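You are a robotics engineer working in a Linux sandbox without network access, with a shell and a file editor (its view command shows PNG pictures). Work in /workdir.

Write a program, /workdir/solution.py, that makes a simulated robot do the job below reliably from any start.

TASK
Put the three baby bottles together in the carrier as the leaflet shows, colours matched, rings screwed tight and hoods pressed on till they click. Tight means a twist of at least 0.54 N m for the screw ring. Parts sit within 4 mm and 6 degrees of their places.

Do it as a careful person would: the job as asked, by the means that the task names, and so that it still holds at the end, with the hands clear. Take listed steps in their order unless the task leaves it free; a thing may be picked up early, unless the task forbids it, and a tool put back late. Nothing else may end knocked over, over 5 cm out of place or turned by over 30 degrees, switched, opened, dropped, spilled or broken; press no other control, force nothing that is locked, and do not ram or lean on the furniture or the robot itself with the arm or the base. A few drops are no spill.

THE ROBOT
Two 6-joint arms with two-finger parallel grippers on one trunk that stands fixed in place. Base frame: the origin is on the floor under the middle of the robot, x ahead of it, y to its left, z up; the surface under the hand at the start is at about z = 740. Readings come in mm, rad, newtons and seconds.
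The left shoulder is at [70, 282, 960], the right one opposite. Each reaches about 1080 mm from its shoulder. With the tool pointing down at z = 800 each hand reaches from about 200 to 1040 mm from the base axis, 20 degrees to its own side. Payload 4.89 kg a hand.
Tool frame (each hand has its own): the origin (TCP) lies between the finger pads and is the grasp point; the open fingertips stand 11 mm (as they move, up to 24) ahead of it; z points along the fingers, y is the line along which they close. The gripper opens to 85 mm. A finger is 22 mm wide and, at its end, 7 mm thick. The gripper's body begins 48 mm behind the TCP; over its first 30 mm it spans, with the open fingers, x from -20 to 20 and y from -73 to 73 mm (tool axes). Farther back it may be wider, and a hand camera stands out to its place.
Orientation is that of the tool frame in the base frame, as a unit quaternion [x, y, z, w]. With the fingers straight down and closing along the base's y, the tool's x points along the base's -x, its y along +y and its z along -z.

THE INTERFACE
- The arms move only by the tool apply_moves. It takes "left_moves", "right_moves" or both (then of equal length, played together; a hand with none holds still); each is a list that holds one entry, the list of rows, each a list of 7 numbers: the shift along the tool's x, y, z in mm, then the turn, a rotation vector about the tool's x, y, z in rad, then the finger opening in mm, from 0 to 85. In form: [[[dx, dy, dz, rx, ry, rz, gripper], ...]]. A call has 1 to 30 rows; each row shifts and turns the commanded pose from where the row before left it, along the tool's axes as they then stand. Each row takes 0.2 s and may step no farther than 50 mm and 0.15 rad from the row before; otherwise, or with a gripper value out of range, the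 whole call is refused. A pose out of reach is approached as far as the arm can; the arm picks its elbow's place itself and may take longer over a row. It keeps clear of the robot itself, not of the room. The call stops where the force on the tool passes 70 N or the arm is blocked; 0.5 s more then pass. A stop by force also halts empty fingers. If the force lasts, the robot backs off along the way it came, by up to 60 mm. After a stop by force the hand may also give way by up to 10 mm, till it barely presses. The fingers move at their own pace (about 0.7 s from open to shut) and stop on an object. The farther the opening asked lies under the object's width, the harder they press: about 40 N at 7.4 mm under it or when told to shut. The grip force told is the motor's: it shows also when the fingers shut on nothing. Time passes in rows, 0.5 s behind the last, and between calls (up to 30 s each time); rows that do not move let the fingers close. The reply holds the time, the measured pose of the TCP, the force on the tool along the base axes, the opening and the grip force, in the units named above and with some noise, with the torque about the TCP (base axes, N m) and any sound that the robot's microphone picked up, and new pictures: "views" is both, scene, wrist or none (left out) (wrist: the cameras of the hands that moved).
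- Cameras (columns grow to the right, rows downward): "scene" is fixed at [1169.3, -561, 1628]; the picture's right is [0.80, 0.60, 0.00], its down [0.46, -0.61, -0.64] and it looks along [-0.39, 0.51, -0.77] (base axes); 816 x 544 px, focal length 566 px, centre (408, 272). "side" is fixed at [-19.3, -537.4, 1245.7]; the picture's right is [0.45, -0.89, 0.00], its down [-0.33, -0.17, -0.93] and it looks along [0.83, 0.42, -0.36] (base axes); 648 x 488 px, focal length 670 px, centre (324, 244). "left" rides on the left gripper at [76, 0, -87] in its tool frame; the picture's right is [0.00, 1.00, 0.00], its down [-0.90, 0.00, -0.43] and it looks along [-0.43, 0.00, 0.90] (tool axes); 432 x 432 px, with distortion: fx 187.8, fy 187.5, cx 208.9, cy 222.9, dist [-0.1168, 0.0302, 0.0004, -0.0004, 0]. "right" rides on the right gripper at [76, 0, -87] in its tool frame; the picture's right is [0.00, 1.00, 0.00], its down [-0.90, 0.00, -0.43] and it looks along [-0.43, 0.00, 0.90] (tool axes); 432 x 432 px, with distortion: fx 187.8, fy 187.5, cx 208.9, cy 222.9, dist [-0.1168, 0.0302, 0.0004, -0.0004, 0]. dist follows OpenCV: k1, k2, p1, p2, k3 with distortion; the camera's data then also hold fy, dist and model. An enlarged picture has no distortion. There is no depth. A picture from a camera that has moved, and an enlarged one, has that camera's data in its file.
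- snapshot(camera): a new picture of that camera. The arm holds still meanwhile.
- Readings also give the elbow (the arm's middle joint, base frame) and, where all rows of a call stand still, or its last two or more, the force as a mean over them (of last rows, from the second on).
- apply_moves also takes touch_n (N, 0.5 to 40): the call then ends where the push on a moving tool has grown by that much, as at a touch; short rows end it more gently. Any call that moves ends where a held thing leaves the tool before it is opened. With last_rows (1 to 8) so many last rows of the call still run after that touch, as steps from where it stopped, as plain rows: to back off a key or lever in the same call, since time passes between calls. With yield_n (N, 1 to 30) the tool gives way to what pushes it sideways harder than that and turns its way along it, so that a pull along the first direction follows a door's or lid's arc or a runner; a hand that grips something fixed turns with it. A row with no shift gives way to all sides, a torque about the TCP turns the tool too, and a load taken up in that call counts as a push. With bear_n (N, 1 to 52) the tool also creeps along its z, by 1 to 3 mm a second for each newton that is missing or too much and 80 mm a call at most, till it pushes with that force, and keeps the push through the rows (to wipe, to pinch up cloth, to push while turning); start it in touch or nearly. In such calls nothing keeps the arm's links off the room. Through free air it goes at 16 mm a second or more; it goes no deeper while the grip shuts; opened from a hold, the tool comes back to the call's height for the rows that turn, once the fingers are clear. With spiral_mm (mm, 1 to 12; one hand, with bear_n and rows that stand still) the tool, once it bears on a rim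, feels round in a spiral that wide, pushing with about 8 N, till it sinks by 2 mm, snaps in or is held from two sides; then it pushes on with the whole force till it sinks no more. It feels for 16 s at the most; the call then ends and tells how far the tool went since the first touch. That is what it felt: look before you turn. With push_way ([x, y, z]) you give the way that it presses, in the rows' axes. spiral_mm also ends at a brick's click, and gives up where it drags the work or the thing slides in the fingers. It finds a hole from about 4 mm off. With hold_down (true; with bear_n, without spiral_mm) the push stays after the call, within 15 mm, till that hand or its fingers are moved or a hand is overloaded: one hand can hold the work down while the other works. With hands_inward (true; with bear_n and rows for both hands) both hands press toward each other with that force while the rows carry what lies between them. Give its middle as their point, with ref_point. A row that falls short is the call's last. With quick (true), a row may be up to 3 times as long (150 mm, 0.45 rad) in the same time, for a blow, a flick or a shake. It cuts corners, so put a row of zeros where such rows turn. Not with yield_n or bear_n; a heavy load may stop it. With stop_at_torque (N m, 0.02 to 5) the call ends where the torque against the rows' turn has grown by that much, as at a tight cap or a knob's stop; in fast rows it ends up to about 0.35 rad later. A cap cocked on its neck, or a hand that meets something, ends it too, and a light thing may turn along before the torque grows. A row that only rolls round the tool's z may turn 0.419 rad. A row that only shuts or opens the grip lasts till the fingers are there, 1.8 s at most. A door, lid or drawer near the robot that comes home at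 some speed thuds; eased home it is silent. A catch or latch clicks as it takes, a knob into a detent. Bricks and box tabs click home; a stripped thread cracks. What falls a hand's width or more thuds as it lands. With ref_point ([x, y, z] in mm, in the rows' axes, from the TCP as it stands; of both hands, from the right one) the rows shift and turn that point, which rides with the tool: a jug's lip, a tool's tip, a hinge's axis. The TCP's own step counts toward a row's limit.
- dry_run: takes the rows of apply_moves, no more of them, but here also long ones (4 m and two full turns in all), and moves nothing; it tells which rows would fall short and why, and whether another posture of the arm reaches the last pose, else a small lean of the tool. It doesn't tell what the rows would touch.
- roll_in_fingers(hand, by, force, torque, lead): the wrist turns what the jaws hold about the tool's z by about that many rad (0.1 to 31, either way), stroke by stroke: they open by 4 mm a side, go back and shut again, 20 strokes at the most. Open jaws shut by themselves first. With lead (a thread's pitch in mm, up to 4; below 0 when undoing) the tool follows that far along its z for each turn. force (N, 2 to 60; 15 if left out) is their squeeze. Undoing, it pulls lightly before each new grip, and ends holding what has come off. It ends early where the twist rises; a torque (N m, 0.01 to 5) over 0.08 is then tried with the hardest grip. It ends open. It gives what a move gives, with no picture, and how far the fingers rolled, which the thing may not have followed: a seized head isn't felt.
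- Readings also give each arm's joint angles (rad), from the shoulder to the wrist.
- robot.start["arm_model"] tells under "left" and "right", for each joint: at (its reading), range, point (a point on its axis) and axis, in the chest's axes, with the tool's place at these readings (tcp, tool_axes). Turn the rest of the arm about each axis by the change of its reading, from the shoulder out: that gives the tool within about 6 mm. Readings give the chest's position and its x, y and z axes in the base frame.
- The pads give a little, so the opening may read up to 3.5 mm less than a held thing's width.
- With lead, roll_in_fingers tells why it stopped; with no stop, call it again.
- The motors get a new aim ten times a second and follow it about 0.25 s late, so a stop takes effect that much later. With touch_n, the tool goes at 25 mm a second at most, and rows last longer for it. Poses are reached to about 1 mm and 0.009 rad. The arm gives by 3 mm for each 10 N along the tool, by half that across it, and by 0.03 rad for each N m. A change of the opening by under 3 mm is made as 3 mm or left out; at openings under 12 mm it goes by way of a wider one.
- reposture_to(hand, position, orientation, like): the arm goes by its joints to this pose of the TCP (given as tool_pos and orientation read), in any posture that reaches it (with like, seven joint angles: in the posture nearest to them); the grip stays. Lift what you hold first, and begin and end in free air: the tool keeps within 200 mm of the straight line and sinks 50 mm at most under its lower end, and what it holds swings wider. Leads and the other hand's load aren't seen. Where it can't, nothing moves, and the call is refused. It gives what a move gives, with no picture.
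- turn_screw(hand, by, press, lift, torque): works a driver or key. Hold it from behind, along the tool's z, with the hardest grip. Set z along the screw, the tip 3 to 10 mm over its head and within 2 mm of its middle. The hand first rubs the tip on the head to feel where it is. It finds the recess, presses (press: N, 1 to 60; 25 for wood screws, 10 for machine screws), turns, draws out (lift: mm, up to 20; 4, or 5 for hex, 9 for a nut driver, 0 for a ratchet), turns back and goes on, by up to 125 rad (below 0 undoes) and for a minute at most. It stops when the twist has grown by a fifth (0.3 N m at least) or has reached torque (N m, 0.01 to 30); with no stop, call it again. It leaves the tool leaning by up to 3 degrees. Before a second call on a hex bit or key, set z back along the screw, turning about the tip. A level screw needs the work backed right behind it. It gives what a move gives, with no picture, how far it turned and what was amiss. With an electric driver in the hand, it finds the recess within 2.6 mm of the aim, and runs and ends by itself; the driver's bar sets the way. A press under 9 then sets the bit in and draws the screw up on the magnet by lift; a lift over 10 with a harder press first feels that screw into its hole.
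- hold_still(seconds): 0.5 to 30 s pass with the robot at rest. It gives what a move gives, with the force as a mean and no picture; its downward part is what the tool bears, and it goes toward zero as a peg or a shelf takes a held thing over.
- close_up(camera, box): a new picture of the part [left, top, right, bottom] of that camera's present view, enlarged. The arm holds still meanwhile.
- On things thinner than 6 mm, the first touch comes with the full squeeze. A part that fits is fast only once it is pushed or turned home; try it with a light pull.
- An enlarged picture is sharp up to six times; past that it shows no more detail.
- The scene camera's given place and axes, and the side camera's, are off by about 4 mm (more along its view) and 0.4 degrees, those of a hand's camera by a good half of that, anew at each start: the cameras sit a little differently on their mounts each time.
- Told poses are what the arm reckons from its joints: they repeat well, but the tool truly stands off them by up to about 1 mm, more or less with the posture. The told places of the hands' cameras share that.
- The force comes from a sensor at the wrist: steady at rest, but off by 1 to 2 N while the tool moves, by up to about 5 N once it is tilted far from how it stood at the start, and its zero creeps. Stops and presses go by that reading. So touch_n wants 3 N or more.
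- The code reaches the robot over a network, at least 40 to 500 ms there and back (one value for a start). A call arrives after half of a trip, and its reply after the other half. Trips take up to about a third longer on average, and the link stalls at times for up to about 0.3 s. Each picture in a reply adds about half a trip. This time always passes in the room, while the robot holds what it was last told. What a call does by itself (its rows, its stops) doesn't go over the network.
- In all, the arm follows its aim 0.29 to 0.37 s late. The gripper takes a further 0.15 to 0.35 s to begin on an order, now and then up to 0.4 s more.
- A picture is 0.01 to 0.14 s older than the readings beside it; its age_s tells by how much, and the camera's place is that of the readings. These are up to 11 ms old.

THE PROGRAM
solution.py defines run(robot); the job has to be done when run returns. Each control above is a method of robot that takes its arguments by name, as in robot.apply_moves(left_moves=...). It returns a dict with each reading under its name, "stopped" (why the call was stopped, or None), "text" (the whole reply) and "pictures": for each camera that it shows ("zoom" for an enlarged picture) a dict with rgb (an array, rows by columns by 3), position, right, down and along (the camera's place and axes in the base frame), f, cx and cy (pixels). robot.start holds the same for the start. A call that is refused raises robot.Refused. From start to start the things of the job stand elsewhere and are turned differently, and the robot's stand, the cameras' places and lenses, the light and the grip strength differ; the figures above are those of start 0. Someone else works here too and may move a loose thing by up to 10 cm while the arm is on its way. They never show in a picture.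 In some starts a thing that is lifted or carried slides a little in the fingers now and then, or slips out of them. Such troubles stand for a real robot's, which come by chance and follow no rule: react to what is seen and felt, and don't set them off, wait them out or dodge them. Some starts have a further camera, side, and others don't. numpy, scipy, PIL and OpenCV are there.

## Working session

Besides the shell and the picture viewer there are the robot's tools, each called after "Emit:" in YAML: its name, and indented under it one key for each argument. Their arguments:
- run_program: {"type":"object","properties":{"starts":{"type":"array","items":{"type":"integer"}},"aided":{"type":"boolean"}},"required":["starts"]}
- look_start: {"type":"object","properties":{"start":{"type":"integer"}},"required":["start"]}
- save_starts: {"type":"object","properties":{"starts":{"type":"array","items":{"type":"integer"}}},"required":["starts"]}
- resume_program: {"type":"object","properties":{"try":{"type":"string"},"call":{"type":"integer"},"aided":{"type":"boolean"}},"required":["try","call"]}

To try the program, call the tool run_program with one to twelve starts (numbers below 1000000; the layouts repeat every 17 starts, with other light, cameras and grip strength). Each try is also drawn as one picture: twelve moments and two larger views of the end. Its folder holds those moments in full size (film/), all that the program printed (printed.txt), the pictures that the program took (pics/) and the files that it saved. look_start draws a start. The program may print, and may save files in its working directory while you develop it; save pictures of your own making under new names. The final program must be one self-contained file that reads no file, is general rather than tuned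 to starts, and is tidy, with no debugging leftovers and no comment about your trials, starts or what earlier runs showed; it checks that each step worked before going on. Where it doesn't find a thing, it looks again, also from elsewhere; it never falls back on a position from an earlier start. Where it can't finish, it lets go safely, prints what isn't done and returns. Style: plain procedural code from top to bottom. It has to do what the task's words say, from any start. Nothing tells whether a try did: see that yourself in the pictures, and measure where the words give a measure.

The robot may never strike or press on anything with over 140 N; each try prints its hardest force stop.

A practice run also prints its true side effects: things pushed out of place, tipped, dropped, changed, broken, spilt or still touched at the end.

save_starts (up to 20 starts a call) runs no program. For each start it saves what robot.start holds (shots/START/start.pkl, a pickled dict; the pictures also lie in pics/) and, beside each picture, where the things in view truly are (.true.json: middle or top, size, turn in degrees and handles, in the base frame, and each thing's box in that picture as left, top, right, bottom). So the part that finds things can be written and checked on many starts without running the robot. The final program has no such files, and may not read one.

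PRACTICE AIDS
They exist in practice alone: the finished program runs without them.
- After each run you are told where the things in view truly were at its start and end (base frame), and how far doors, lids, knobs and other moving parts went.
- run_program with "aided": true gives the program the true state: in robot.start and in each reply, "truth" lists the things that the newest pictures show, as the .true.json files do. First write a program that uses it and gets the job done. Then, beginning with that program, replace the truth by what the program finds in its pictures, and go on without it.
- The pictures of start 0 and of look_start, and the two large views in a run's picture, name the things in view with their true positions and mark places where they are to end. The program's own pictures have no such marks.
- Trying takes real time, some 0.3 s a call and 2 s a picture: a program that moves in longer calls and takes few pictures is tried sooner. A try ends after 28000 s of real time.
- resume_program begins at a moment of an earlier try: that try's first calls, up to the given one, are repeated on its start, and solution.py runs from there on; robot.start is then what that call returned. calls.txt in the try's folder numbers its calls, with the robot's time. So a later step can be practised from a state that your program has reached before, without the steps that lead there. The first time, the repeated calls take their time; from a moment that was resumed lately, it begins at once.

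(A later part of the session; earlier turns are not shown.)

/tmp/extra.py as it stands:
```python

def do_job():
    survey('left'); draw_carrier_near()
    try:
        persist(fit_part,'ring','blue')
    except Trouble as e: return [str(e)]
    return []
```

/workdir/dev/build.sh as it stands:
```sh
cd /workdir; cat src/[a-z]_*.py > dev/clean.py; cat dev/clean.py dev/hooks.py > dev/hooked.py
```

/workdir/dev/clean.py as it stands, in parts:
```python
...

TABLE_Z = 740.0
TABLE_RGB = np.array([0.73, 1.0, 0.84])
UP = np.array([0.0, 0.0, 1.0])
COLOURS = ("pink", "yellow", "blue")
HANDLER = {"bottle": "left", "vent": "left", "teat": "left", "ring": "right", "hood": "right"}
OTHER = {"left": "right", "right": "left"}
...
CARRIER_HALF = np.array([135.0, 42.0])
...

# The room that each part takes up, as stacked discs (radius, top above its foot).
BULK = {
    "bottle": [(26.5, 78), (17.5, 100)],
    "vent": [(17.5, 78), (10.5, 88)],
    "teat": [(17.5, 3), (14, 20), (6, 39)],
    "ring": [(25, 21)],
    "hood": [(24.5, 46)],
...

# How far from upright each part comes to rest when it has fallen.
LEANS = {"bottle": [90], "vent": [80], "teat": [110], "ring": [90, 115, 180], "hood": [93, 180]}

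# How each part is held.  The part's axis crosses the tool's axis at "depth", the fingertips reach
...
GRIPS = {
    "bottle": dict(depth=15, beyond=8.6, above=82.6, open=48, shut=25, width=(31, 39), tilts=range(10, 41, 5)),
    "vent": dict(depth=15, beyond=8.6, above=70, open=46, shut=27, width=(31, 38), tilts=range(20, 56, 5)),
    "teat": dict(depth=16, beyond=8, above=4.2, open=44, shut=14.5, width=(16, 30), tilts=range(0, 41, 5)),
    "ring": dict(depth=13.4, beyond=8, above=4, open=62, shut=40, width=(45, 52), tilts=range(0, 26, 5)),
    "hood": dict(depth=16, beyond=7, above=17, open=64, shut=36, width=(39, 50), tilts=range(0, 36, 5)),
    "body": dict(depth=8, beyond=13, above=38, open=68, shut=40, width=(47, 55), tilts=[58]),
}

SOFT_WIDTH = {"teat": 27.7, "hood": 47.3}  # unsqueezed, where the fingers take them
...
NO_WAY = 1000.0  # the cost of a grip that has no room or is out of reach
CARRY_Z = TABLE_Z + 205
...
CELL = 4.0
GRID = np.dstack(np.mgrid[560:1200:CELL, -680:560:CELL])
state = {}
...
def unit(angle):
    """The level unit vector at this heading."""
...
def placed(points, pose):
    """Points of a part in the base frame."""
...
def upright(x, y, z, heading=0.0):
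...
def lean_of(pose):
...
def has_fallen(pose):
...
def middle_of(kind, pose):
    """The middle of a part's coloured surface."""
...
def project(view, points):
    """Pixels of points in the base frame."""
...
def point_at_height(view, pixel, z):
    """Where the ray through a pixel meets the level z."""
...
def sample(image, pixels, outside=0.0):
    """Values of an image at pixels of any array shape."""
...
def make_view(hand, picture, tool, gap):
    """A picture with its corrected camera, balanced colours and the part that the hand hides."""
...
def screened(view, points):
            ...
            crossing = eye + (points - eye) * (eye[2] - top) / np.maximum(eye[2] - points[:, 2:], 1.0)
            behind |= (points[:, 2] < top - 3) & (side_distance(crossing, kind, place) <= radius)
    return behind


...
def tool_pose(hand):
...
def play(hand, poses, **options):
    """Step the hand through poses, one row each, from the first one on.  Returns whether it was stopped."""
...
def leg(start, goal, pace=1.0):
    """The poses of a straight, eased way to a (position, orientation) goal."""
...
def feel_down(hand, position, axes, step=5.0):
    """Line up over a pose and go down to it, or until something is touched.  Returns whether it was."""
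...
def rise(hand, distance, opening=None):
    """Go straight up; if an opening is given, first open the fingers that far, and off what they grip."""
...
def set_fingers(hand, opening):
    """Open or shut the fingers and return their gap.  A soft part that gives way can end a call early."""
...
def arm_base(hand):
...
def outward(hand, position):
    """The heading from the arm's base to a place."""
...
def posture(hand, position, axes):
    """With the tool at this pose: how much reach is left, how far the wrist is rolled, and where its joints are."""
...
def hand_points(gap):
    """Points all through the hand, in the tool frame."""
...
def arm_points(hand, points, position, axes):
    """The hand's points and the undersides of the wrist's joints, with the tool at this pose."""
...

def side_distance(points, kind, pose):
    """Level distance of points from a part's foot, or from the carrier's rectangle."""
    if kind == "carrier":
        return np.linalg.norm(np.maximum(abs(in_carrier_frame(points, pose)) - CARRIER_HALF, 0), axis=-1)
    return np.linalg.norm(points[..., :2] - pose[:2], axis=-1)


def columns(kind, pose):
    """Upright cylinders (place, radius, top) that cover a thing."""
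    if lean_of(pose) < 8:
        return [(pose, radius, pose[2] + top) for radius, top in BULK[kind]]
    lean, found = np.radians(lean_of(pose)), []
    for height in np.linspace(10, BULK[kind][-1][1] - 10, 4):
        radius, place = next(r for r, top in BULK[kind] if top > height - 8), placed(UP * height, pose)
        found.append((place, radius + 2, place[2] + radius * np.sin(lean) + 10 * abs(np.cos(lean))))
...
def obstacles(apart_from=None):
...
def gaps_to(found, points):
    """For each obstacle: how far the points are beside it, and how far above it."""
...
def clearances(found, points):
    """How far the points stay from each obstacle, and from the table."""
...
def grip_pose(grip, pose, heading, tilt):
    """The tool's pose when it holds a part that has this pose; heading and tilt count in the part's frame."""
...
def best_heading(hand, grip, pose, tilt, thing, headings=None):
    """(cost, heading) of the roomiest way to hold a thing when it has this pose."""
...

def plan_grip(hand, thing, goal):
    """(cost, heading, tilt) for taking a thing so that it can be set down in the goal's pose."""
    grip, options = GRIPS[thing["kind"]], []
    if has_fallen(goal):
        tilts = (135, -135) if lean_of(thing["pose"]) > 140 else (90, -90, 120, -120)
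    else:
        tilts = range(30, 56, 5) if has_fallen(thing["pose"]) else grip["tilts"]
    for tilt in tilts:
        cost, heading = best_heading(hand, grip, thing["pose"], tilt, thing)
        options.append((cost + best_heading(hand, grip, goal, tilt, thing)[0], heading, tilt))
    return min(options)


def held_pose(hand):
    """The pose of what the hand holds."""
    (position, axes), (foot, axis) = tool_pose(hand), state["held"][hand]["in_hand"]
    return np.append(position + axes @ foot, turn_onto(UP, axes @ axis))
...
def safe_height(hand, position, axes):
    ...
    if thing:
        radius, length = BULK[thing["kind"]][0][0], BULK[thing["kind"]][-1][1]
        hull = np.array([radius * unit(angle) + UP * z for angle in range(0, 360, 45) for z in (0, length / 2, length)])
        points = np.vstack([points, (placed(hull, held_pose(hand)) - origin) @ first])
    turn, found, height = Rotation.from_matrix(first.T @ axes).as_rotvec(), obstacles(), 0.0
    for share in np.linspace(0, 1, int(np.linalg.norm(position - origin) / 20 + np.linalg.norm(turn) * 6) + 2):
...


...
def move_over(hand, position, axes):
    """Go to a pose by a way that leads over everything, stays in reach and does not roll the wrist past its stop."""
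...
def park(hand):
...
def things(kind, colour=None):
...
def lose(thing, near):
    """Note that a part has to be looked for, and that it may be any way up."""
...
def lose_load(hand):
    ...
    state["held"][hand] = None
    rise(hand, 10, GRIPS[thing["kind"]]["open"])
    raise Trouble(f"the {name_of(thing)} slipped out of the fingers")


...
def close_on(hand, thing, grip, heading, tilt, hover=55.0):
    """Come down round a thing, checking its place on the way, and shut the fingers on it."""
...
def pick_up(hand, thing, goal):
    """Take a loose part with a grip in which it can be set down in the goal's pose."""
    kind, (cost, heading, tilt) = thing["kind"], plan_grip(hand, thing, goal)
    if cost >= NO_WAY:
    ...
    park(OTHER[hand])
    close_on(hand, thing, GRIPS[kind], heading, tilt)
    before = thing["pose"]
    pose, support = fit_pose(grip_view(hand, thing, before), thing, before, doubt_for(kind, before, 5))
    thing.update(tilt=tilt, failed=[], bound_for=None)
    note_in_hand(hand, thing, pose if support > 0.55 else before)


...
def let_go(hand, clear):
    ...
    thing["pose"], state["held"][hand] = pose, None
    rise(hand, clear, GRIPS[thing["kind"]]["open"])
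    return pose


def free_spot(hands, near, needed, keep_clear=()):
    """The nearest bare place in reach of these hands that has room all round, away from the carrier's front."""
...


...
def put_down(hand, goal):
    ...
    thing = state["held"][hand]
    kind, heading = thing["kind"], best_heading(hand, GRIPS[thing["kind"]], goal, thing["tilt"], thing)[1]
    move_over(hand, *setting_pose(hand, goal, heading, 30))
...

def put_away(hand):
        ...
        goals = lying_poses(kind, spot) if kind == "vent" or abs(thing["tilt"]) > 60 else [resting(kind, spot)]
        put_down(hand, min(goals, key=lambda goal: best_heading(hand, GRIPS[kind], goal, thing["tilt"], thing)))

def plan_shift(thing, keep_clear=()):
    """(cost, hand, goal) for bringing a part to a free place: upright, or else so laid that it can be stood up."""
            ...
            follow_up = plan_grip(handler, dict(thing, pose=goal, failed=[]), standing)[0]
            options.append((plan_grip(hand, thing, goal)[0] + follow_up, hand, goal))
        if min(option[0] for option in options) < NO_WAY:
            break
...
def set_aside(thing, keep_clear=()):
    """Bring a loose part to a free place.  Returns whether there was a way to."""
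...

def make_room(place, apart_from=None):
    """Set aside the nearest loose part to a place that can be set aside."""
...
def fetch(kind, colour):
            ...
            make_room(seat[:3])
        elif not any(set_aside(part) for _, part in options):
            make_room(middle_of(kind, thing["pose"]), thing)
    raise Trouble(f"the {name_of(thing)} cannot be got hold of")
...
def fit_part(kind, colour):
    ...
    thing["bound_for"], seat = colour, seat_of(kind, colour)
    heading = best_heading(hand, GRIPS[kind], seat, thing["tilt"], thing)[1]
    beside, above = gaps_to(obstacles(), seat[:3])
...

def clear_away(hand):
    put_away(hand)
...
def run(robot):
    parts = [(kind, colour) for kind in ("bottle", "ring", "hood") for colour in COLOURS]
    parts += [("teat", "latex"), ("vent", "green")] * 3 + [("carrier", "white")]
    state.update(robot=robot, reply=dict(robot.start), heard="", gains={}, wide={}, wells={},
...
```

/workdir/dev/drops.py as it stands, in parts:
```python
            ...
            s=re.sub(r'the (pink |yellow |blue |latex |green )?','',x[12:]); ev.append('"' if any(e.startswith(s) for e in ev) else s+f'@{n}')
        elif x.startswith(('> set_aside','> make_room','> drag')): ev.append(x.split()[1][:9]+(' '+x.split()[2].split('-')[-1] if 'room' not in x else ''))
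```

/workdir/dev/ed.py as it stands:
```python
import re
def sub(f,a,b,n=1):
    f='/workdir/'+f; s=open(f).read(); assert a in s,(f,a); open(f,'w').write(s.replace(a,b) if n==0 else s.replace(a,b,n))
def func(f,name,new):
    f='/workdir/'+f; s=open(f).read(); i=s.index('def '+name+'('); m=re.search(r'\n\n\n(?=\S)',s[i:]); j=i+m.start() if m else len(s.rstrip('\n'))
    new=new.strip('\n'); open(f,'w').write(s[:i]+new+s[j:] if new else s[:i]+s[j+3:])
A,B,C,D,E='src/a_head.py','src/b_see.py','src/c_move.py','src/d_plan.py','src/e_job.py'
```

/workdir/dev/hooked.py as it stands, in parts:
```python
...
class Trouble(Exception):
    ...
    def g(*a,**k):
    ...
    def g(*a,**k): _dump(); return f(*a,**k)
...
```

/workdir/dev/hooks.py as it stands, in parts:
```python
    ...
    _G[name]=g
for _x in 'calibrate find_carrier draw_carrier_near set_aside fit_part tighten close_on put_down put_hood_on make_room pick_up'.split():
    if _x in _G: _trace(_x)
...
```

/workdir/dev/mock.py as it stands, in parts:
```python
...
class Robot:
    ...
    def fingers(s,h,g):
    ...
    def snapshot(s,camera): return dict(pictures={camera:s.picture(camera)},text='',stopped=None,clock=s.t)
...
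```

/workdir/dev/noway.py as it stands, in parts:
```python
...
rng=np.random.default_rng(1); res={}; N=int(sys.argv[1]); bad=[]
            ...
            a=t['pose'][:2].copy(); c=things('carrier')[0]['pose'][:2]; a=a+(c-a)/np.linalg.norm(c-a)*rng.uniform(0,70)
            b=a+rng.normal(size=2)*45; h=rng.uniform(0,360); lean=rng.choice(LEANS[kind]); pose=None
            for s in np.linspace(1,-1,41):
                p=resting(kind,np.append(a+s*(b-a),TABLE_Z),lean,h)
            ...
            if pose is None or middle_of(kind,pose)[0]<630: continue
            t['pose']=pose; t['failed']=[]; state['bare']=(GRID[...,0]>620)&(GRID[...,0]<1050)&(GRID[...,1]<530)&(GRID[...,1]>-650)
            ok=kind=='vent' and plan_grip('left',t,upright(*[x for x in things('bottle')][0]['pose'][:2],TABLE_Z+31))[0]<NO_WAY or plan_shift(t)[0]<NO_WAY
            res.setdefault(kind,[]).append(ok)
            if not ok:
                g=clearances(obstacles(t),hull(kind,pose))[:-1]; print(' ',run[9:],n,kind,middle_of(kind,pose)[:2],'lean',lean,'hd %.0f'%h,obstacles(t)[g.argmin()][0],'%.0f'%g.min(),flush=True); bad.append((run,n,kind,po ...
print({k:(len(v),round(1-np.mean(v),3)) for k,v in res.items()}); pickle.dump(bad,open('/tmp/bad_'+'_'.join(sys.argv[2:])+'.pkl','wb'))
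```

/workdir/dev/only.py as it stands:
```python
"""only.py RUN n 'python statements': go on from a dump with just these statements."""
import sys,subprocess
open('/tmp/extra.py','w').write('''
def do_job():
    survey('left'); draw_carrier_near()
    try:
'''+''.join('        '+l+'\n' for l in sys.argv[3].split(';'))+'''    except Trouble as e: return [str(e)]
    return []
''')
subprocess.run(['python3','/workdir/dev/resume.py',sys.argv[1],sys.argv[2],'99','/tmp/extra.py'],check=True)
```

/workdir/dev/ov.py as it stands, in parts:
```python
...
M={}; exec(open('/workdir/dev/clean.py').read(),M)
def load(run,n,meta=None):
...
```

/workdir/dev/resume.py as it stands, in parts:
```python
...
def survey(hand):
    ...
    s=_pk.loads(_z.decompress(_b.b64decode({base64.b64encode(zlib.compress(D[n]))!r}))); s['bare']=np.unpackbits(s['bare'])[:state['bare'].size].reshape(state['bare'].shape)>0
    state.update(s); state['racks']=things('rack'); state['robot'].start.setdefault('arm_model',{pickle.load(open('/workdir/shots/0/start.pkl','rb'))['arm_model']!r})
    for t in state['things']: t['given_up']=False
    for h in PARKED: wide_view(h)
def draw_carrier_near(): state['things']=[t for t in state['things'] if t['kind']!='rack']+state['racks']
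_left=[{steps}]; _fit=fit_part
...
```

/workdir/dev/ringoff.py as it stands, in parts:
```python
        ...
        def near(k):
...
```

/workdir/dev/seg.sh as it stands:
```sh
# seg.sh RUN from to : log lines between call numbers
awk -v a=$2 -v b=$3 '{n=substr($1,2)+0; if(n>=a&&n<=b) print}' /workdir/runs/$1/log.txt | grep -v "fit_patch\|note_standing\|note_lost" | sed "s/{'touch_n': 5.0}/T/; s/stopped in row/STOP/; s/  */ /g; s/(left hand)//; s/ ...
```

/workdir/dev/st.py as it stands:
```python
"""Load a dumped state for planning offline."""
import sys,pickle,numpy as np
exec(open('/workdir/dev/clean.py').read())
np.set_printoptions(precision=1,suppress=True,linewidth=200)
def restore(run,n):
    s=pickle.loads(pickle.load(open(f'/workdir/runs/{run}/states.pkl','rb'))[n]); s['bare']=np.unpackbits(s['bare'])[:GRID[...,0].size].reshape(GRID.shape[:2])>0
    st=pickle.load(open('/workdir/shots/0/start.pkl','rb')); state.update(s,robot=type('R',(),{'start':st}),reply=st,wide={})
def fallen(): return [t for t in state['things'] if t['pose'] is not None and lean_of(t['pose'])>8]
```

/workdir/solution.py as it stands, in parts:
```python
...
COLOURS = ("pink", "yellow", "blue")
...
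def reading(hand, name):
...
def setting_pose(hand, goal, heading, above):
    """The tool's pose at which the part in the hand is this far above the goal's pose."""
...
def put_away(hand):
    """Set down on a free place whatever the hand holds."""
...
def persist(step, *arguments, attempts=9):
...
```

View /workdir/dev/a.png

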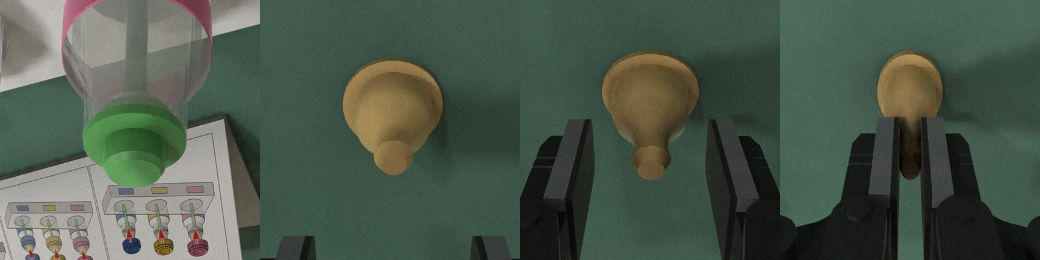

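```bash
cd /workdir && grep -n "pics" dev/ov.py | cut -c1-200; ls runs/029_start208/pics | grep left.png | head -20 | tr '\n' ' '; OMP_NUM_THREADS=1 python3 - <<'EOF'
exec(open('dev/st.py').read())
import glob
run='029_start208'; ML=pickle.load(open(f'runs/{run}/meta.pkl','rb')); M={m['n']:(i,m) for i,m in enumerate(ML)}
F=[f for f in sorted(glob.glob(f'runs/{run}/pics/*.png')) if '/000_' not in f]
restore(run,128); racks=[t['pose'].copy() for t in things('rack')]
ims=[]
for n in (12,21,130,158):
    i,m=M[n]; rgb=cv2.imread(F[i])[...,::-1]
    v=make_view('left',dict(m['cam'],rgb=rgb),m['tool'],m['gap'])
    c=project(v,np.array([racks[1][:3]+UP*30]))[0]; s=4 if n<100 else 2.2
    T=np.array([[s,0,300-s*c[0]],[0,s,300-s*c[1]]]); im=cv2.warpAffine(rgb[...,::-1].copy(),T,(600,600),flags=cv2.INTER_CUBIC)
    for r in racks:
        for z,col in ((66,(0,0,255)),(-11,(255,0,0))):
            P=project(v,np.array([r[:3]+40*unit(a)+UP*z for a in range(0,360,10)]))@T[:,:2].T+T[:,2]
            for p in P: cv2.circle(im,tuple(int(x) for x in p),1,col,-1)
    ims.append(im)
cv2.imwrite('dev/a.png',np.vstack([np.hstack(ims[:2]),np.hstack(ims[2:])]))
EOF
```

```text
6:    F=sorted([p for p in glob.glob(f'/workdir/runs/{run}/pics/*.png') if 'scene' not in p],key=lambda p:int(p.split('/')[-1].split('_')[0])); f=F[len(F)-len(meta)+k]
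000_left.png 002_left.png 012_left.png 022_left.png 031_left.png 033_left.png 036_left.png 038_left.png 041_left.png 043_left.png 100_left.png 111_left.png 118_left.png 127_left.png 135_left.png 144_left.png 151_left.png 167_left.png 183_left.png 199_left.png 
```

View /workdir/dev/a.png

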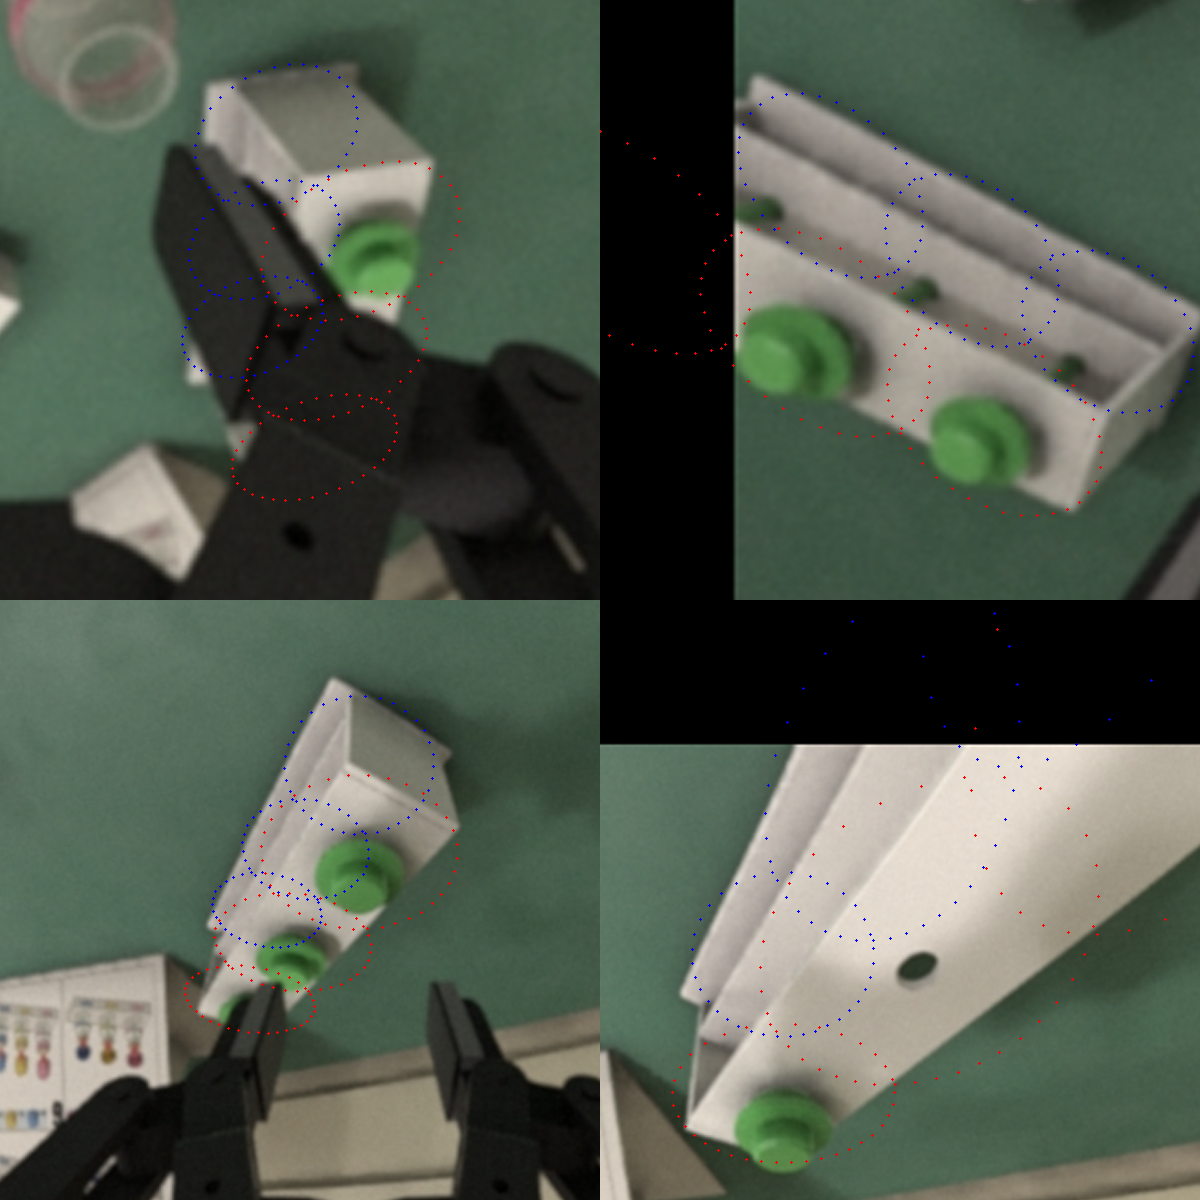

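```bash
cd /workdir && OMP_NUM_THREADS=1 python3 - <<'EOF'
exec(open('dev/st.py').read())
import glob
run='029_start208'; ML=pickle.load(open(f'runs/{run}/meta.pkl','rb')); M={m['n']:(i,m) for i,m in enumerate(ML)}
F=[f for f in sorted(glob.glob(f'runs/{run}/pics/*.png')) if '/000_' not in f]
restore(run,128); racks=[t['pose'].copy() for t in things('rack')]
mid=np.array([1015.3,136.3,0]); a=np.array([71,-109,0.]); a/=np.linalg.norm(a); b=np.cross(UP,a)
for n,pts in ((130,[(348,165,815),(457,226,815),(333,79,743),(451,152,743),(209,326,743),(199,411,815)]),(158,[(87,528,815),(82,395,743)]),(21,[(498,407,815),(473,510,815),(155,75,743),(598,305,743)])):
    i,m=M[n]; rgb=cv2.imread(F[i])[...,::-1]
    v=make_view('left',dict(m['cam'],rgb=rgb),m['tool'],m['gap'])
    c=project(v,np.array([racks[1][:3]+UP*30]))[0]; s=4 if n<100 else 2.2
    for x,y,z in pts:
        p=point_at_height(v,(np.array([x,y])-300)/s+c,z)-mid; print(n,z,'%.1f %.1f'%(p@a,p@b))
EOF
grep -n "rack" src/*.py | cut -c1-160; grep -n "CARRIER_HALF\|in_carrier_frame" src/*.py | cut -c1-140
```

```text
130 815 -96.6 -24.7
130 815 -97.0 23.6
130 743 -97.4 -34.4
130 743 -98.3 34.0
130 743 100.0 -34.6
130 815 98.3 -25.4
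158 815 99.9 -25.6
158 743 101.1 -34.6
21 815 -93.2 -27.3
21 815 -97.1 24.1
21 743 101.1 -35.1
21 743 -94.0 -37.7
src/a_head.py:56:    "rack": [(40, 66)],
src/b_see.py:207:    """Which points lie behind the carrier or the rack, as the camera sees them."""
src/b_see.py:210:        if kind in ("carrier", "rack"):
src/e_job.py:476:        state["things"] += [dict(vent, kind="rack", pose=vent["pose"].copy())
src/a_head.py:45:CARRIER_HALF = np.array([135.0, 42.0])
src/b_see.py:41:        corners = CARRIER_HALF * [[1, 1], [-1, 1], [-1, -1], [1, -1], [1, 1]]
src/b_see.py:323:def in_carrier_frame(points, pose):
src/b_see.py:334:        excess = np.max(abs(in_carrier_frame(patch, upright(0, 0, 0, heading))) - CARRIER_HALF, axis=-1)
src/d_plan.py:47:        return np.linalg.norm(np.maximum(abs(in_carrier_frame(points, pose)) - CARRIER_HALF, 0), axis=-1)
src/d_plan.py:429:            thing["pose"][:2] = placed(np.append(in_carrier_frame(thing["pose"], carrier["pose"]), 0), pose)[:2]
src/d_plan.py:437:        patch = np.array([(along + dx, -CARRIER_HALF[1], 17 + dz) for dx in (-10, 0, 10) for dz in (-3, 0, 3)])
```

```bash
cd /workdir && rm -rf dev/src_v4 && cp -r src dev/src_v4 && python3 - <<'EOF'
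import sys; sys.path.insert(0,'/workdir/dev')
from ed import *
sub(A,'''CARRIER_HALF = np.array([135.0, 42.0])
''','''CARRIER_HALF = np.array([135.0, 42.0])
OBLONGS = {"carrier": CARRIER_HALF, "rack": np.array([98.0, 25.0])}
''')
sub(A,'''# The room that each part takes up, as stacked discs (radius, top above its foot).''','''# The room that each thing takes up, as stacked discs (radius, top above its foot) round its axis or its oblong.''')
sub(A,'''"rack": [(40, 66)],''','''"rack": [(11, 4), (2, 77)],''')
sub(A,'''# How far from upright each part comes to rest when it has fallen.
LEANS = {"bottle": [90], "vent": [80], "teat": [110], "ring": [90, 115, 180], "hood": [93, 180]}
''','''# How far from upright each part comes to rest when it has fallen, and how far from its foot its weight lies.
LEANS = {"bottle": [90, 55], "vent": [80, 55, 30], "teat": [110, 45], "ring": [90, 115, 180, 50], "hood": [93, 180]}
BALANCE = {"bottle": 42, "vent": 70, "teat": 10, "ring": 10, "hood": 20}
''')
sub(A,'''tilts=[58]),
''','''tilts=[58]),
    "sweep": dict(depth=20, beyond=4, above=-8, open=0, tilts=[0, 25, 50]),
''')
sub(B,'''        if kind in ("carrier", "rack"):''','''        if kind in OBLONGS:''')
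for f in (B,D): sub(f,'in_carrier_frame','in_frame_of',0)
func(D,'side_distance','''def side_distance(points, kind, pose):
    """Level distance of points from a part's foot, or from the rim of an oblong thing, inside which it is negative."""
    if kind in OBLONGS:
        excess = abs(in_frame_of(points, pose)) - OBLONGS[kind]
        return np.linalg.norm(np.maximum(excess, 0), axis=-1) + np.minimum(excess.max(axis=-1), 0)
    return np.linalg.norm(points[..., :2] - pose[:2], axis=-1)


def hull_of(kind, pose):
    """Points on a cylinder round a part."""
    radius, length = BULK[kind][0][0], BULK[kind][-1][1]
    rings = [radius * unit(angle) + UP * z for angle in range(0, 360, 45) for z in (0, length / 2, length)]
    return placed(np.array(rings), pose)
''')
sub(D,'''        radius, length = BULK[thing["kind"]][0][0], BULK[thing["kind"]][-1][1]
        hull = np.array([radius * unit(angle) + UP * z for angle in range(0, 360, 45) for z in (0, length / 2, length)])
        points = np.vstack([points, (placed(hull, held_pose(hand)) - origin) @ first])
''','''        points = np.vstack([points, (hull_of(thing["kind"], held_pose(hand)) - origin) @ first])
''')
func(E,'free_spot','''def spot_costs(hands, needed, keep_clear=()):
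    """How far each cell falls short of a place to put a part: in reach, with room, away from the carrier's front."""
    room = cv2.distanceTransform(state["bare"].astype(np.uint8), cv2.DIST_L2, 5) * CELL
    points = np.dstack([GRID, np.full(room.shape, TABLE_Z)])
    room = np.minimum(room, gaps_to(obstacles(), points)[0].min(axis=0) - 15)
    for pose in (things("carrier")[0]["pose"], *keep_clear):
        for forward in (0, 80, 150):
            front = np.append(placed(np.array([0.0, -forward, 0.0]), pose), pose[3:])
            room = np.minimum(room, side_distance(points, "carrier", front) - 10)
    cost = np.maximum(0, needed - room) + np.maximum(0, GRID[..., 1] - 350)
    for hand in hands:
        cost += np.maximum(0, np.linalg.norm(GRID - arm_base(hand)[:2], axis=-1) - 840)
    return cost


def free_spot(hands, near, needed, keep_clear=()):
    """The nearest good place to put a part."""
    cost = np.linalg.norm(GRID - near[:2], axis=-1) + 20 * spot_costs(hands, needed, keep_clear)
    return np.append(GRID.reshape(-1, 2)[cost.argmin()], TABLE_Z)
''')
sub(E,'''def make_room(place, apart_from=None):''','''def strokes(hand, thing, ahead):
    """(cost, first pose, last pose) of the ways to push a fallen part ahead without touching anything else."""
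    kind, pose, grip = thing["kind"], thing["pose"], GRIPS["sweep"]
    others, own = obstacles(thing), [(kind, *column) for column in columns(kind, pose)]
    aim, points = placed(UP * BALANCE[kind], pose), hand_points(grip["open"])
    gaps = [np.maximum(*gaps_to(others, hull_of(kind, pose) + step * ahead)) for step in range(0, 71, 10)]
    if np.any(gaps < np.minimum(gaps[0], 3) - 2):
        return
    for heading, tilt in product(outward(hand, aim) + np.arange(-90, 91, 22.5), grip["tilts"]):
        position, axes = grip_pose(grip, upright(*aim), heading, tilt)
        cloud = arm_points(hand, points, position, axes)
        back = next((step for step in range(20, 111, 5) if clearances(own, cloud - step * ahead)[:-1].min() > 4), 0)
        first, last = position - back * ahead, position + 35 * ahead
        clear = min(clearances(others, cloud + step * ahead).min() for step in np.linspace(-back, 35, 8))
        spare = min(posture(hand, np.append(end[:2], CARRY_Z), axes)[0] for end in (first, last))
        if back and clear > 1.5 and spare > 6:
            yield max(0, 8 - clear) * 3 + 0.2 * tilt + 0.1 * back, (first, axes), (last, axes)


def plan_sweep(thing):
    """(hand, first pose, last pose) of the stroke that leaves a fallen part in the best place, or None."""
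    handler, options = HANDLER[thing["kind"]], []
    middle, costs = middle_of(thing["kind"], thing["pose"]), spot_costs([handler], 60)
    spot = free_spot([handler], middle, 60)
    for hand in (handler, OTHER[handler]):
        for ahead in map(unit, range(0, 360, 15)):
            end = middle + 65 * ahead
            place_cost = sample(costs, (end[None, :2] - GRID[0, 0])[:, ::-1] / CELL, NO_WAY)[0]
            place_cost += 0.5 * np.linalg.norm((spot - end)[:2]) + NO_WAY * (end[0] < TABLE_FRONT + 50)
            options += [(place_cost + cost, hand, *poses) for cost, *poses in strokes(hand, thing, ahead)]
        if any(option[0] < NO_WAY for option in options):
            return min(options, key=lambda option: option[0])[1:]
    return None


def sweep_out(thing):
    """Push a fallen part toward the open table with the shut fingers.  Returns whether there was a way to."""
    plan = plan_sweep(thing) if has_fallen(thing["pose"]) else None
    if plan:
        hand, first, last = plan
        park(OTHER[hand])
        move_over(hand, first[0] + UP * 70, first[1])
        set_fingers(hand, GRIPS["sweep"]["open"])
        lose(thing, middle_of(thing["kind"], thing["pose"]) + (last[0] - first[0]) / 2)
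        if not feel_down(hand, *first):
            play(hand, [tool_pose(hand)] + leg(first, last, pace=0.2), touch_n=5.0)
        rise(hand, 70)
    return plan is not None


def make_room(place, apart_from=None):''')
sub(E,'''        elif not any(set_aside(part) for _, part in options):
''','''        elif not any(remedy(part) for remedy in (set_aside, sweep_out) for _, part in options):
''')
sub(A,'''TABLE_Z = 740.0
''','''TABLE_Z = 740.0
TABLE_FRONT = 618.0
''')
sub(E,'''        state["things"] += [dict(vent, kind="rack", pose=vent["pose"].copy())
                            for vent in things("vent") if vent["pose"] is not None]
''','''        note_rack()
''')
sub(E,'''def clear_away(hand):''','''def note_rack():
    """The rack stands under the row of vents."""
    row = np.array([vent["pose"][:2] for vent in things("vent") if vent["pose"] is not None])
    if len(row) > 1:
        dx, dy = row[-1] - row[0]
        things("rack")[0]["pose"] = upright(*row.mean(axis=0), TABLE_Z, np.degrees(np.arctan2(dy, dx)))


def clear_away(hand):''')
sub(E,'''[("carrier", "white")]''','''[("carrier", "white"), ("rack", "white")]''')
# dev helpers: convert the old three-disc rack in dumps
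conv='''R=[t for t in state['things'] if t['kind']=='rack']
if len(R)==3:
    P=np.array([t['pose'][:2] for t in R]); d=max((a-b for a in P for b in P),key=np.linalg.norm)
    state['things']=[t for t in state['things'] if t['kind']!='rack']+[dict(R[0],colour='white',pose=upright(*P.mean(0),740,np.degrees(np.arctan2(d[1],d[0]))))]
'''
ind=''.join('    '+l+'\n' for l in conv.splitlines())
sub('dev/st.py','def fallen()',ind+'def fallen()')
sub('dev/resume.py',"    state.update(s); state['racks']=things('rack');","    state.update(s)\n"+ind+"    state['racks']=things('rack');")
sub('dev/resume.py',"def draw_carrier_near(): state['things']=[t for t in state['things'] if t['kind']!='rack']+state['racks']","def draw_carrier_near(): pass\ndef note_rack(): pass")
sub('dev/hooks.py',"set_aside fit_part","set_aside sweep_out fit_part")
sub('dev/drops.py',"'> drag'","'> sweep'")
EOF
sh dev/build.sh; cat > dev/badtest.py <<'EOF'
exec(open('/workdir/dev/st.py').read())
import time
for run,n,kind,pose in pickle.load(open(sys.argv[1],'rb')):
    restore(run,n); t=min([t for t in things(kind) if not t['seat'] and t['pose'] is not None],key=lambda t:np.linalg.norm(t['pose'][:2]-pose[:2]))
    if len(sys.argv)<3: state['things']=[x for x in state['things'] if x is t or x['seat'] or x['kind'] in('carrier','rack')]
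    t['pose']=pose; t['failed']=[]; t0=time.time()
    ok=kind=='vent' and plan_grip('left',t,upright(*things('bottle')[0]['pose'][:2],TABLE_Z+31))[0]<NO_WAY or plan_shift(t)[0]<NO_WAY
    t1=time.time(); p=None if ok else plan_sweep(t)
    print(run[9:],n,kind,middle_of(kind,pose)[:2],'grip' if ok else p and (p[0],(p[2][0]-p[1][0])[:2],p[1][1][:,2].round(1)),'%.0f+%.0f s'%(t1-t0,time.time()-t1),flush=True)
EOF
OMP_NUM_THREADS=1 timeout 560 python3 dev/badtest.py /tmp/bad_bottle_vent_teat_ring_hood.pkl
```

```text
208 156 vent [1053.4   22.1] None 6+4 s
208 142 vent [1001.3   48. ] ('left', array([ 55. , -95.3]), array([ 0.7, -0.3, -0.6])) 5+2 s
208 128 vent [924.7 129.5] grip 3+0 s
209 145 vent [971.9  68.4] None 6+3 s
209 117 vent [1125.5  132. ] None 6+5 s
209 145 vent [1032.2  -36.4] None 6+8 s
210 119 vent [884.6 228.6] ('left', array([-20.7,  77.3]), array([ 0.4,  0.1, -0.9])) 6+2 s
210 119 vent [888.5 208.5] ('left', array([-32.4, 120.7]), array([ 0.8,  0.1, -0.6])) 6+2 s
210 410 hood [ 931.4 -176.8] grip 5+0 s
211 97 bottle [868.9 161.8] grip 0+0 s
211 155 vent [1072.6  197.4] None 5+5 s
211 203 teat [840.4  65.3] ('left', array([ 37.5, -65. ]), array([-0. , -0.4, -0.9])) 6+3 s
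212 107 bottle [882.3 268.3] ('left', array([-22. , -82.1]), array([ 0.,  0., -1.])) 5+2 s
212 149 vent [903.1 167.6] ('left', array([-42.5,  73.6]), array([ 0.4,  0. , -0.9])) 6+2 s
212 163 teat [754.4  91.6] ('left', array([56.6, 56.6]), array([ 0.,  0., -1.])) 6+2 s
212 191 teat [783.1 101.5] ('left', array([77.3, 20.7]), array([ 0.,  0., -1.])) 7+3 s
212 191 teat [802.6 101.1] ('left', array([65. , 37.5]), array([ 0.,  0., -1.])) 7+3 s
213 83 bottle [864.  165.3] grip 2+0 s
213 127 vent [946.4 108.9] None 5+2 s
213 127 vent [1013.3  335.1] None 6+3 s
213 169 teat [768.4  84.4] ('left', array([65. , 37.5]), array([ 0.3, -0.3, -0.9])) 6+2 s
214 163 vent [882.5 243.1] grip 3+0 s
214 208 teat [916.6 181.6] grip 3+0 s
214 238 ring [ 806.7 -277.1] ('right', array([ 77.3, -20.7]), array([ 0.4,  0.2, -0.9])) 8+3 s
215 170 vent [992.3 235.5] grip 3+0 s
```

```bash
cd /workdir && python3 - <<'EOF'
s=open('dev/noway.py').read()
s=s.replace("lean=rng.choice(LEANS[kind])","lean=rng.choice([l for l in LEANS[kind] if l>70])")
s=s.replace("            res.setdefault(kind,[]).append(ok)\n","            res.setdefault(kind,[]).append(ok); sw=ok or plan_sweep(t); res.setdefault(kind+'+sweep',[]).append(bool(sw))\n")
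s=s.replace("'%.0f'%g.min(),flush","'%.0f'%g.min(),sw and (sw[2][0]-sw[1][0])[:2].round(),flush")
s=s.replace("state['bare']=(GRID[...,0]>620)&(GRID[...,0]<1050)&(GRID[...,1]<530)&(GRID[...,1]>-650)","state['bare']|=(GRID[...,0]>620)&(GRID[...,0]<900)&(GRID[...,1]<400)&(GRID[...,1]>-550)")
s=s.replace("for s in np.linspace(1,-1,41):","for s in list(np.linspace(1,-1,41))+[None]:\n                if s is None: break")
open('dev/noway.py','w').write(s)
EOF
OMP_NUM_THREADS=1 timeout 570 python3 dev/noway.py 9 vent
```

```text
  208 156 vent [994.6  36.8] lean 80 hd 10 rack 0 None
  208 142 vent [989.2  49.4] lean 80 hd 109 rack 11 [-72. 126.]
  208 142 vent [994.3  41.9] lean 80 hd 353 rack 1 None
  208 156 vent [1053.4   22.1] lean 80 hd 213 rack 0 None
  209 131 vent [958.6 128.5] lean 80 hd 271 rack 0 [-23.  87.]
  209 117 vent [933.6 176.6] lean 80 hd 69 rack 1 [-28. 106.]
  209 145 vent [897.8  58.4] lean 80 hd 238 carrier 13 [ 21. -77.]
  210 133 vent [927.9 126.1] lean 80 hd 292 rack 2 None
  210 119 vent [898.  112.3] lean 80 hd 88 rack 7 [-55.  95.]
  212 135 vent [895.1 254.7] lean 80 hd 75 rack 5 [  0. 130.]
  215 184 vent [1138.5  237.2] lean 80 hd 207 rack 5 None
{'vent': (28, np.float64(0.393)), 'vent+sweep': (28, np.float64(0.179))}
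```

```bash
cd /workdir && python3 - <<'EOF'
import sys; sys.path.insert(0,'/workdir/dev')
from ed import *
sub(A,'''    "sweep": dict(''','''    "tube": dict(depth=20, beyond=4, above=31, open=26, shut=3, width=(4.5, 12), tilts=[60, 90, 115, 135]),
    "tube's end": dict(depth=20, beyond=4, above=12, open=26, shut=3, width=(4.5, 12), tilts=[70, 90, 115]),
    "sweep": dict(''')
func(D,'plan_grip','''def plan_grip(hand, thing, goal):
    """(cost, heading, tilt, name of the grip) for taking a thing so that it can be set down in the goal's pose."""
    kind, options = thing["kind"], []
    if has_fallen(goal):
        holds = [(kind, tilt) for tilt in ([135] if lean_of(thing["pose"]) > 140 else [90, 120])]
        holds += [(name, tilt) for name in ("tube", "tube's end") for tilt in GRIPS[name]["tilts"] if kind == "vent"]
        holds += [(name, -tilt) for name, tilt in holds]
    else:
        holds = [(kind, tilt) for tilt in (range(30, 56, 5) if has_fallen(thing["pose"]) else GRIPS[kind]["tilts"])]
    for name, tilt in holds:
        cost, heading = best_heading(hand, GRIPS[name], thing["pose"], tilt, thing)
        if cost < NO_WAY:
            cost += best_heading(hand, GRIPS[name], goal, tilt, thing)[0] + 30 * (name != kind)
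        options.append((cost, heading, tilt, name))
    return min(options)
''')
sub(D,'''rise(hand, 10, GRIPS[thing["kind"]]["open"])''','''rise(hand, 10, thing["grip"]["open"])''')
sub(E,'''kind, (cost, heading, tilt) = thing["kind"], plan_grip(hand, thing, goal)''','''kind, (cost, heading, tilt, name) = thing["kind"], plan_grip(hand, thing, goal)''')
sub(E,'''close_on(hand, thing, GRIPS[kind], heading, tilt)''','''close_on(hand, thing, GRIPS[name], heading, tilt)''')
sub(E,'''thing.update(tilt=tilt, failed=[], bound_for=None)''','''thing.update(grip=GRIPS[name], tilt=tilt, failed=[], bound_for=None)''')
sub(E,'''rise(hand, clear, GRIPS[thing["kind"]]["open"])''','''rise(hand, clear, thing["grip"]["open"])''')
sub(E,'''best_heading(hand, GRIPS[thing["kind"]], goal, thing["tilt"], thing)[1]''','''best_heading(hand, thing["grip"], goal, thing["tilt"], thing)[1]''')
sub(E,'''best_heading(hand, GRIPS[kind], goal, thing["tilt"], thing)))''','''best_heading(hand, thing["grip"], goal, thing["tilt"], thing)))''')
sub(E,'''    heading = best_heading(hand, GRIPS[kind], seat, thing["tilt"], thing)[1]''','''    heading = best_heading(hand, thing["grip"], seat, thing["tilt"], thing)[1]''')
sub(E,'''            options.append((plan_grip(hand, thing, goal)[0] + follow_up, hand, goal))
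''','''            if follow_up < NO_WAY:
                options.append((plan_grip(hand, thing, goal)[0] + follow_up, hand, goal))
''')
sub('dev/resume.py',"for t in state['things']: t['given_up']=False","for t in state['things']: t['given_up']=False; t.setdefault('grip',GRIPS.get(t['kind']))")
EOF
sh dev/build.sh; grep -n "GRIPS\[" dev/clean.py | cut -c1-140; OMP_NUM_THREADS=1 timeout 560 python3 dev/badtest.py /tmp/bad_vent.pkl
```

```text
673:        holds += [(name, tilt) for name in ("tube", "tube's end") for tilt in GRIPS[name]["tilts"] if kind == "vent"]
676:        holds = [(kind, tilt) for tilt in (range(30, 56, 5) if has_fallen(thing["pose"]) else GRIPS[kind]["tilts"])]
678:        cost, heading = best_heading(hand, GRIPS[name], thing["pose"], tilt, thing)
680:            cost += best_heading(hand, GRIPS[name], goal, tilt, thing)[0] + 30 * (name != kind)
1091:    close_on(hand, thing, GRIPS[name], heading, tilt)
1094:    thing.update(grip=GRIPS[name], tilt=tilt, failed=[], bound_for=None)
1218:    kind, pose, grip = thing["kind"], thing["pose"], GRIPS["sweep"]
1258:        set_fingers(hand, GRIPS["sweep"]["open"])
1406:        if min(best_heading(hand, GRIPS[kind], seat, tilt, thing)[0] for tilt in GRIPS[kind]["tilts"]) >= NO_WAY:
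1475:    grip, stroke = GRIPS["ring"], np.radians(90)
1502:    bottle, ring, grip = things("bottle", colour)[0], things("ring", colour)[0], GRIPS["body"]
1519:        position, axes = grip_pose(GRIPS["ring"], ring["pose"], heading + 48, 0)
1538:    axes = orientation(best_heading("right", GRIPS["hood"], hood["pose"], 0, hood)[1])
208 156 vent [994.6  36.8] grip 3+0 s
208 142 vent [989.2  49.4] grip 3+0 s
208 142 vent [994.3  41.9] grip 3+0 s
208 156 vent [1053.4   22.1] None 5+4 s
209 131 vent [958.6 128.5] ('left', array([-23.3,  86.9]), array([ 0.4, -0.1, -0.9])) 6+2 s
209 117 vent [933.6 176.6] grip 3+0 s
209 145 vent [897.8  58.4] grip 3+0 s
210 133 vent [927.9 126.1] None 5+3 s
210 119 vent [898.  112.3] grip 4+0 s
212 135 vent [895.1 254.7] grip 3+0 s
215 184 vent [1138.5  237.2] None 5+4 s
```

```bash
cd /workdir && cat > dev/juggle.py <<'EOF'

# ======== practice only: drop one part again and again near the fixed things
def juggle(kind,count,seed):
    hand=HANDLER[kind]; rng=np.random.default_rng(seed); pool=[t for t in things(kind) if not t['seat']]; res=[]
    def get(t,colour):
        put_away(OTHER[hand]); put_away(hand); fetch(kind,colour)
    while pool and len(res)<count:
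        t=pool[0]; free=[c for c in COLOURS if not built_in(kind,c)]; colour=t['colour'] if t['colour'] in COLOURS else free[0]
        for o in pool[1:]: o['seat']='x'
        t['seat']=None; t0=state['reply']['clock']; _say('> fit_part juggle',len(res))
        try: persist(get,t,colour,attempts=5)
        except Trouble as e:
            res.append('FAIL'); _say('!!! FAILED',e); pool.pop(0); t['seat']='x' if t['pose'] is not None else None
            if t['pose'] is None: state['things']=[x for x in state['things'] if x is not t]
            continue
        if not state['held'][hand]: res.append('in'); pool.pop(0); continue
        res.append(round(state['reply']['clock']-t0))
        if len(res)>=count: break
        for _ in range(200):
            near='rack' if kind=='vent' or kind=='bottle' and rng.random()<.5 else 'carrier'; P=things(near)[0]['pose']
            spot=placed(np.array([*(rng.uniform(-1,1,2)*(OBLONGS[near]+60)),0]),P); d=side_distance(spot,near,P); goal=upright(*spot[:2],740)
            u=in_frame_of(spot,P); u=placed(np.array([0,u[1],0]),P)-P[:3]
            if not (-12 if kind=='vent' else 15)<d<45 or u[0]>(5 if near=='rack' else 30) or near=='carrier' and (spot[1]-P[1])*(1 if hand=='left' else -1)<60: continue
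            beside,above=gaps_to(obstacles(),spot); goal[2]=max(740+15-min(0,above[beside<45].min()),{'vent':835,'bottle':785}.get(kind,865))
            cost,heading=best_heading(hand,t['grip'],goal,t['tilt'],t)
            if cost<NO_WAY: break
        try: move_over(hand,*setting_pose(hand,goal,heading,0))
        except Trouble: continue
        at=held_pose(hand); state['opening'][hand]=reading(hand,'finger_gap')+14; a=tool_pose(hand); v=unit(rng.uniform(0,360))*rng.uniform(0,6)
        state['reply']={**state['reply']}; play(hand,[(a[0]+v*i,a[1]) for i in range(7)]); state['held'][hand]=None; lose(t,at); _say('!!! DROP',_nm(t),at[:3])
        rise(hand,10,t['grip']['open']); state['robot'].hold_still(seconds=1.5)
        T=state['robot'].snapshot(camera='scene').get('truth') or []
        _say('!!! NOW',[(x['centre'],x['tilt']) for x in T if x['name'].endswith({'vent':'tube'}.get(kind,kind))])
    print(kind,res)
EOF
cat > dev/jug.sh <<'EOF'
# jug.sh RUN n 'statements'
cd /workdir; sh dev/build.sh; python3 dev/only.py $1 $2 "$3"; cat dev/juggle.py >> solution.py
EOF
grep "> fit_part" runs/029_start210/log.txt | tr '\n' ' ' | cut -c1-600; sh dev/jug.sh 029_start210 119 "juggle('vent',9,1)"; sed -n 117,120p runs/029_start210/calls.txt; sh dev/seg.sh 029_start210 117 119 100
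```

```text
[75 96] > fit_part bottle blue [91 130] > fit_part bottle yellow [105 156] > fit_part bottle pink [119 182] > fit_part vent blue [133 215] > fit_part vent yellow [147 247] > fit_part vent pink [161 276] > fit_part teat blue [176 309] > fit_part teat yellow [190 340] > fit_part teat pink [204 366] > fit_part ring pink [220 402] > fit_part ring yellow [235 434] > fit_part ring blue [363 787] > fit_part hood pink [379 822] > fit_part hood yellow [389 841] > fit_part hood yellow [395 848] > fit_part hood yellow [410 880] > fit_part hood blue 
117 182.4 s apply_moves
118 182.7 s close_up
119 188.3 s apply_moves
120 188.7 s snapshot
[117 180] l 8 T [833.1 -27.7 854.6] F [-0.6 0.5 4.1] Tz 0.01 gap 35.6 34.3 
[118 182] l 5 [833.4 -27.6 907.4] F [ 0.3 -0.6 -0.9] Tz -0.01 gap 48.8 0.2 
[119 182] fit fit_part pink-bottle sup 0.98 [834.5 -28.1 746. ] d [-0.7 0.1 0.] err [-0.5 0.9 0. ] t
[119 182] > fit_part vent blue
[119 182] > pick_up left green-vent [ 802.7 -205.6 771.]
[119 182] > close_on left green-vent -50.7 25
```

Emit:
resume_program:
  try: "029_start210"
  call: 118
  aided: true

```text
start 210: the program ran to its end; ended at 800 s after 258 calls; force stops 0; side effects: none; picture: runs/030_start210/film.png
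truly, at the start (base frame, mm): bottle carrier middle [870.0, -86.0, 757.0], turned -96.0 degrees; vented bottle middle [819.0, 233.0, 790.0], turned -98.0 degrees; vent tube middle [945.0, 281.0, 795.0], turned -84.0 degrees; latex teat middle [705.0, 324.0, 759.0], turned -75.0 degrees; vented bottle middle [758.0, 50.0, 790.0], turned -105.0 degrees; vent tube middle [951.0, 217.0, 795.0], turned -84.0 degrees; latex teat middle [702.0, 225.0, 759.0], turned -93.0 degrees; vented bottle middle [791.0, 307.0, 790.0], turned -90.0 degrees; vent tube middle [958.0, 152.0, 795.0], turned -84.0 degrees; latex teat middle [827.0, 121.0, 759.0], turned -79.0 degrees; screw ring middle [720.0, -439.0, 750.0], turned -81.0 degrees; bottle hood middle [790.0, -317.0, 763.0], turned -78.0 degrees; screw ring middle [717.0, -196.0, 750.0], turned -72.0 degrees; bottle hood middle [811.0, -415.0, 763.0], turned -92.0 degrees; screw ring middle [692.0, -302.0, 750.0], turned -112.0 degrees; bottle hood middle [897.0, -270.0, 763.0], turned -97.0 degrees
truly, at the end (base frame, mm): bottle carrier middle [820.0, -117.0, 757.0], turned -100.0 degrees; vented bottle middle [835.0, -29.0, 796.0], turned -121.0 degrees; vent tube middle [841.0, 216.0, 751.0], turned 15.0 degrees; latex teat middle [705.0, 324.0, 759.0], turned -75.0 degrees; vented bottle middle [819.0, -118.0, 796.0], turned -118.0 degrees; vent tube middle [955.0, 217.0, 795.0], turned -84.0 degrees; latex teat middle [702.0, 225.0, 759.0], turned -93.0 degrees; vented bottle middle [803.0, -207.0, 796.0], turned -128.0 degrees; vent tube middle [962.0, 152.0, 795.0], turned -84.0 degrees; latex teat middle [827.0, 121.0, 759.0], turned -79.0 degrees; screw ring middle [720.0, -439.0, 750.0], turned -81.0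 degrees; bottle hood middle [790.0, -317.0, 763.0], turned -78.0 degrees; screw ring middle [717.0, -196.0, 750.0], turned -72.0 degrees; bottle hood middle [811.0, -415.0, 763.0], turned -92.0 degrees; screw ring middle [692.0, -302.0, 750.0], turned -112.0 degrees; bottle hood middle [897.0, -270.0, 763.0], turned -97.0 degrees
Trying again: the fingers did not get hold of the green vent.
Trying again: the fingers did not get hold of the green vent.
vent [14, 117, 55, 51, 52, 58, 64, 60, 22]
All three bottles are put together.
```

```bash
cd /workdir && R=$(ls -d runs/* | tail -1) && python3 dev/drops.py $R | cut -c1-420; grep "CRASH" -A14 $R/log.txt | tail -8
```

```text
== 030_start210 
  3 fit_part juggle 0 23s: DROP@12 ; (902,177,751)t80
  15 fit_part juggle 1 132s: set_aside vent ; fingers did not get hold of vent@26 ; set_aside vent ; " ; set_aside vent ; DROP@64 ; (875,241,751)t80
  67 fit_part juggle 2 72s: set_aside vent ; DROP@94 ; (809,171,751)t80
  97 fit_part juggle 3 65s: set_aside vent ; DROP@122 ; (879,508,751)t80
  125 fit_part juggle 4 69s: set_aside vent ; DROP@152 ; (886,97,751)t80
  155 fit_part juggle 5 75s: set_aside vent ; DROP@182 ; (880,46,751)t80
  185 fit_part juggle 6 77s: set_aside vent ; DROP@213 ; (875,333,751)t80
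  216 fit_part juggle 7 66s: set_aside vent ; SLIP@241 ; (842,266,751)t80
```

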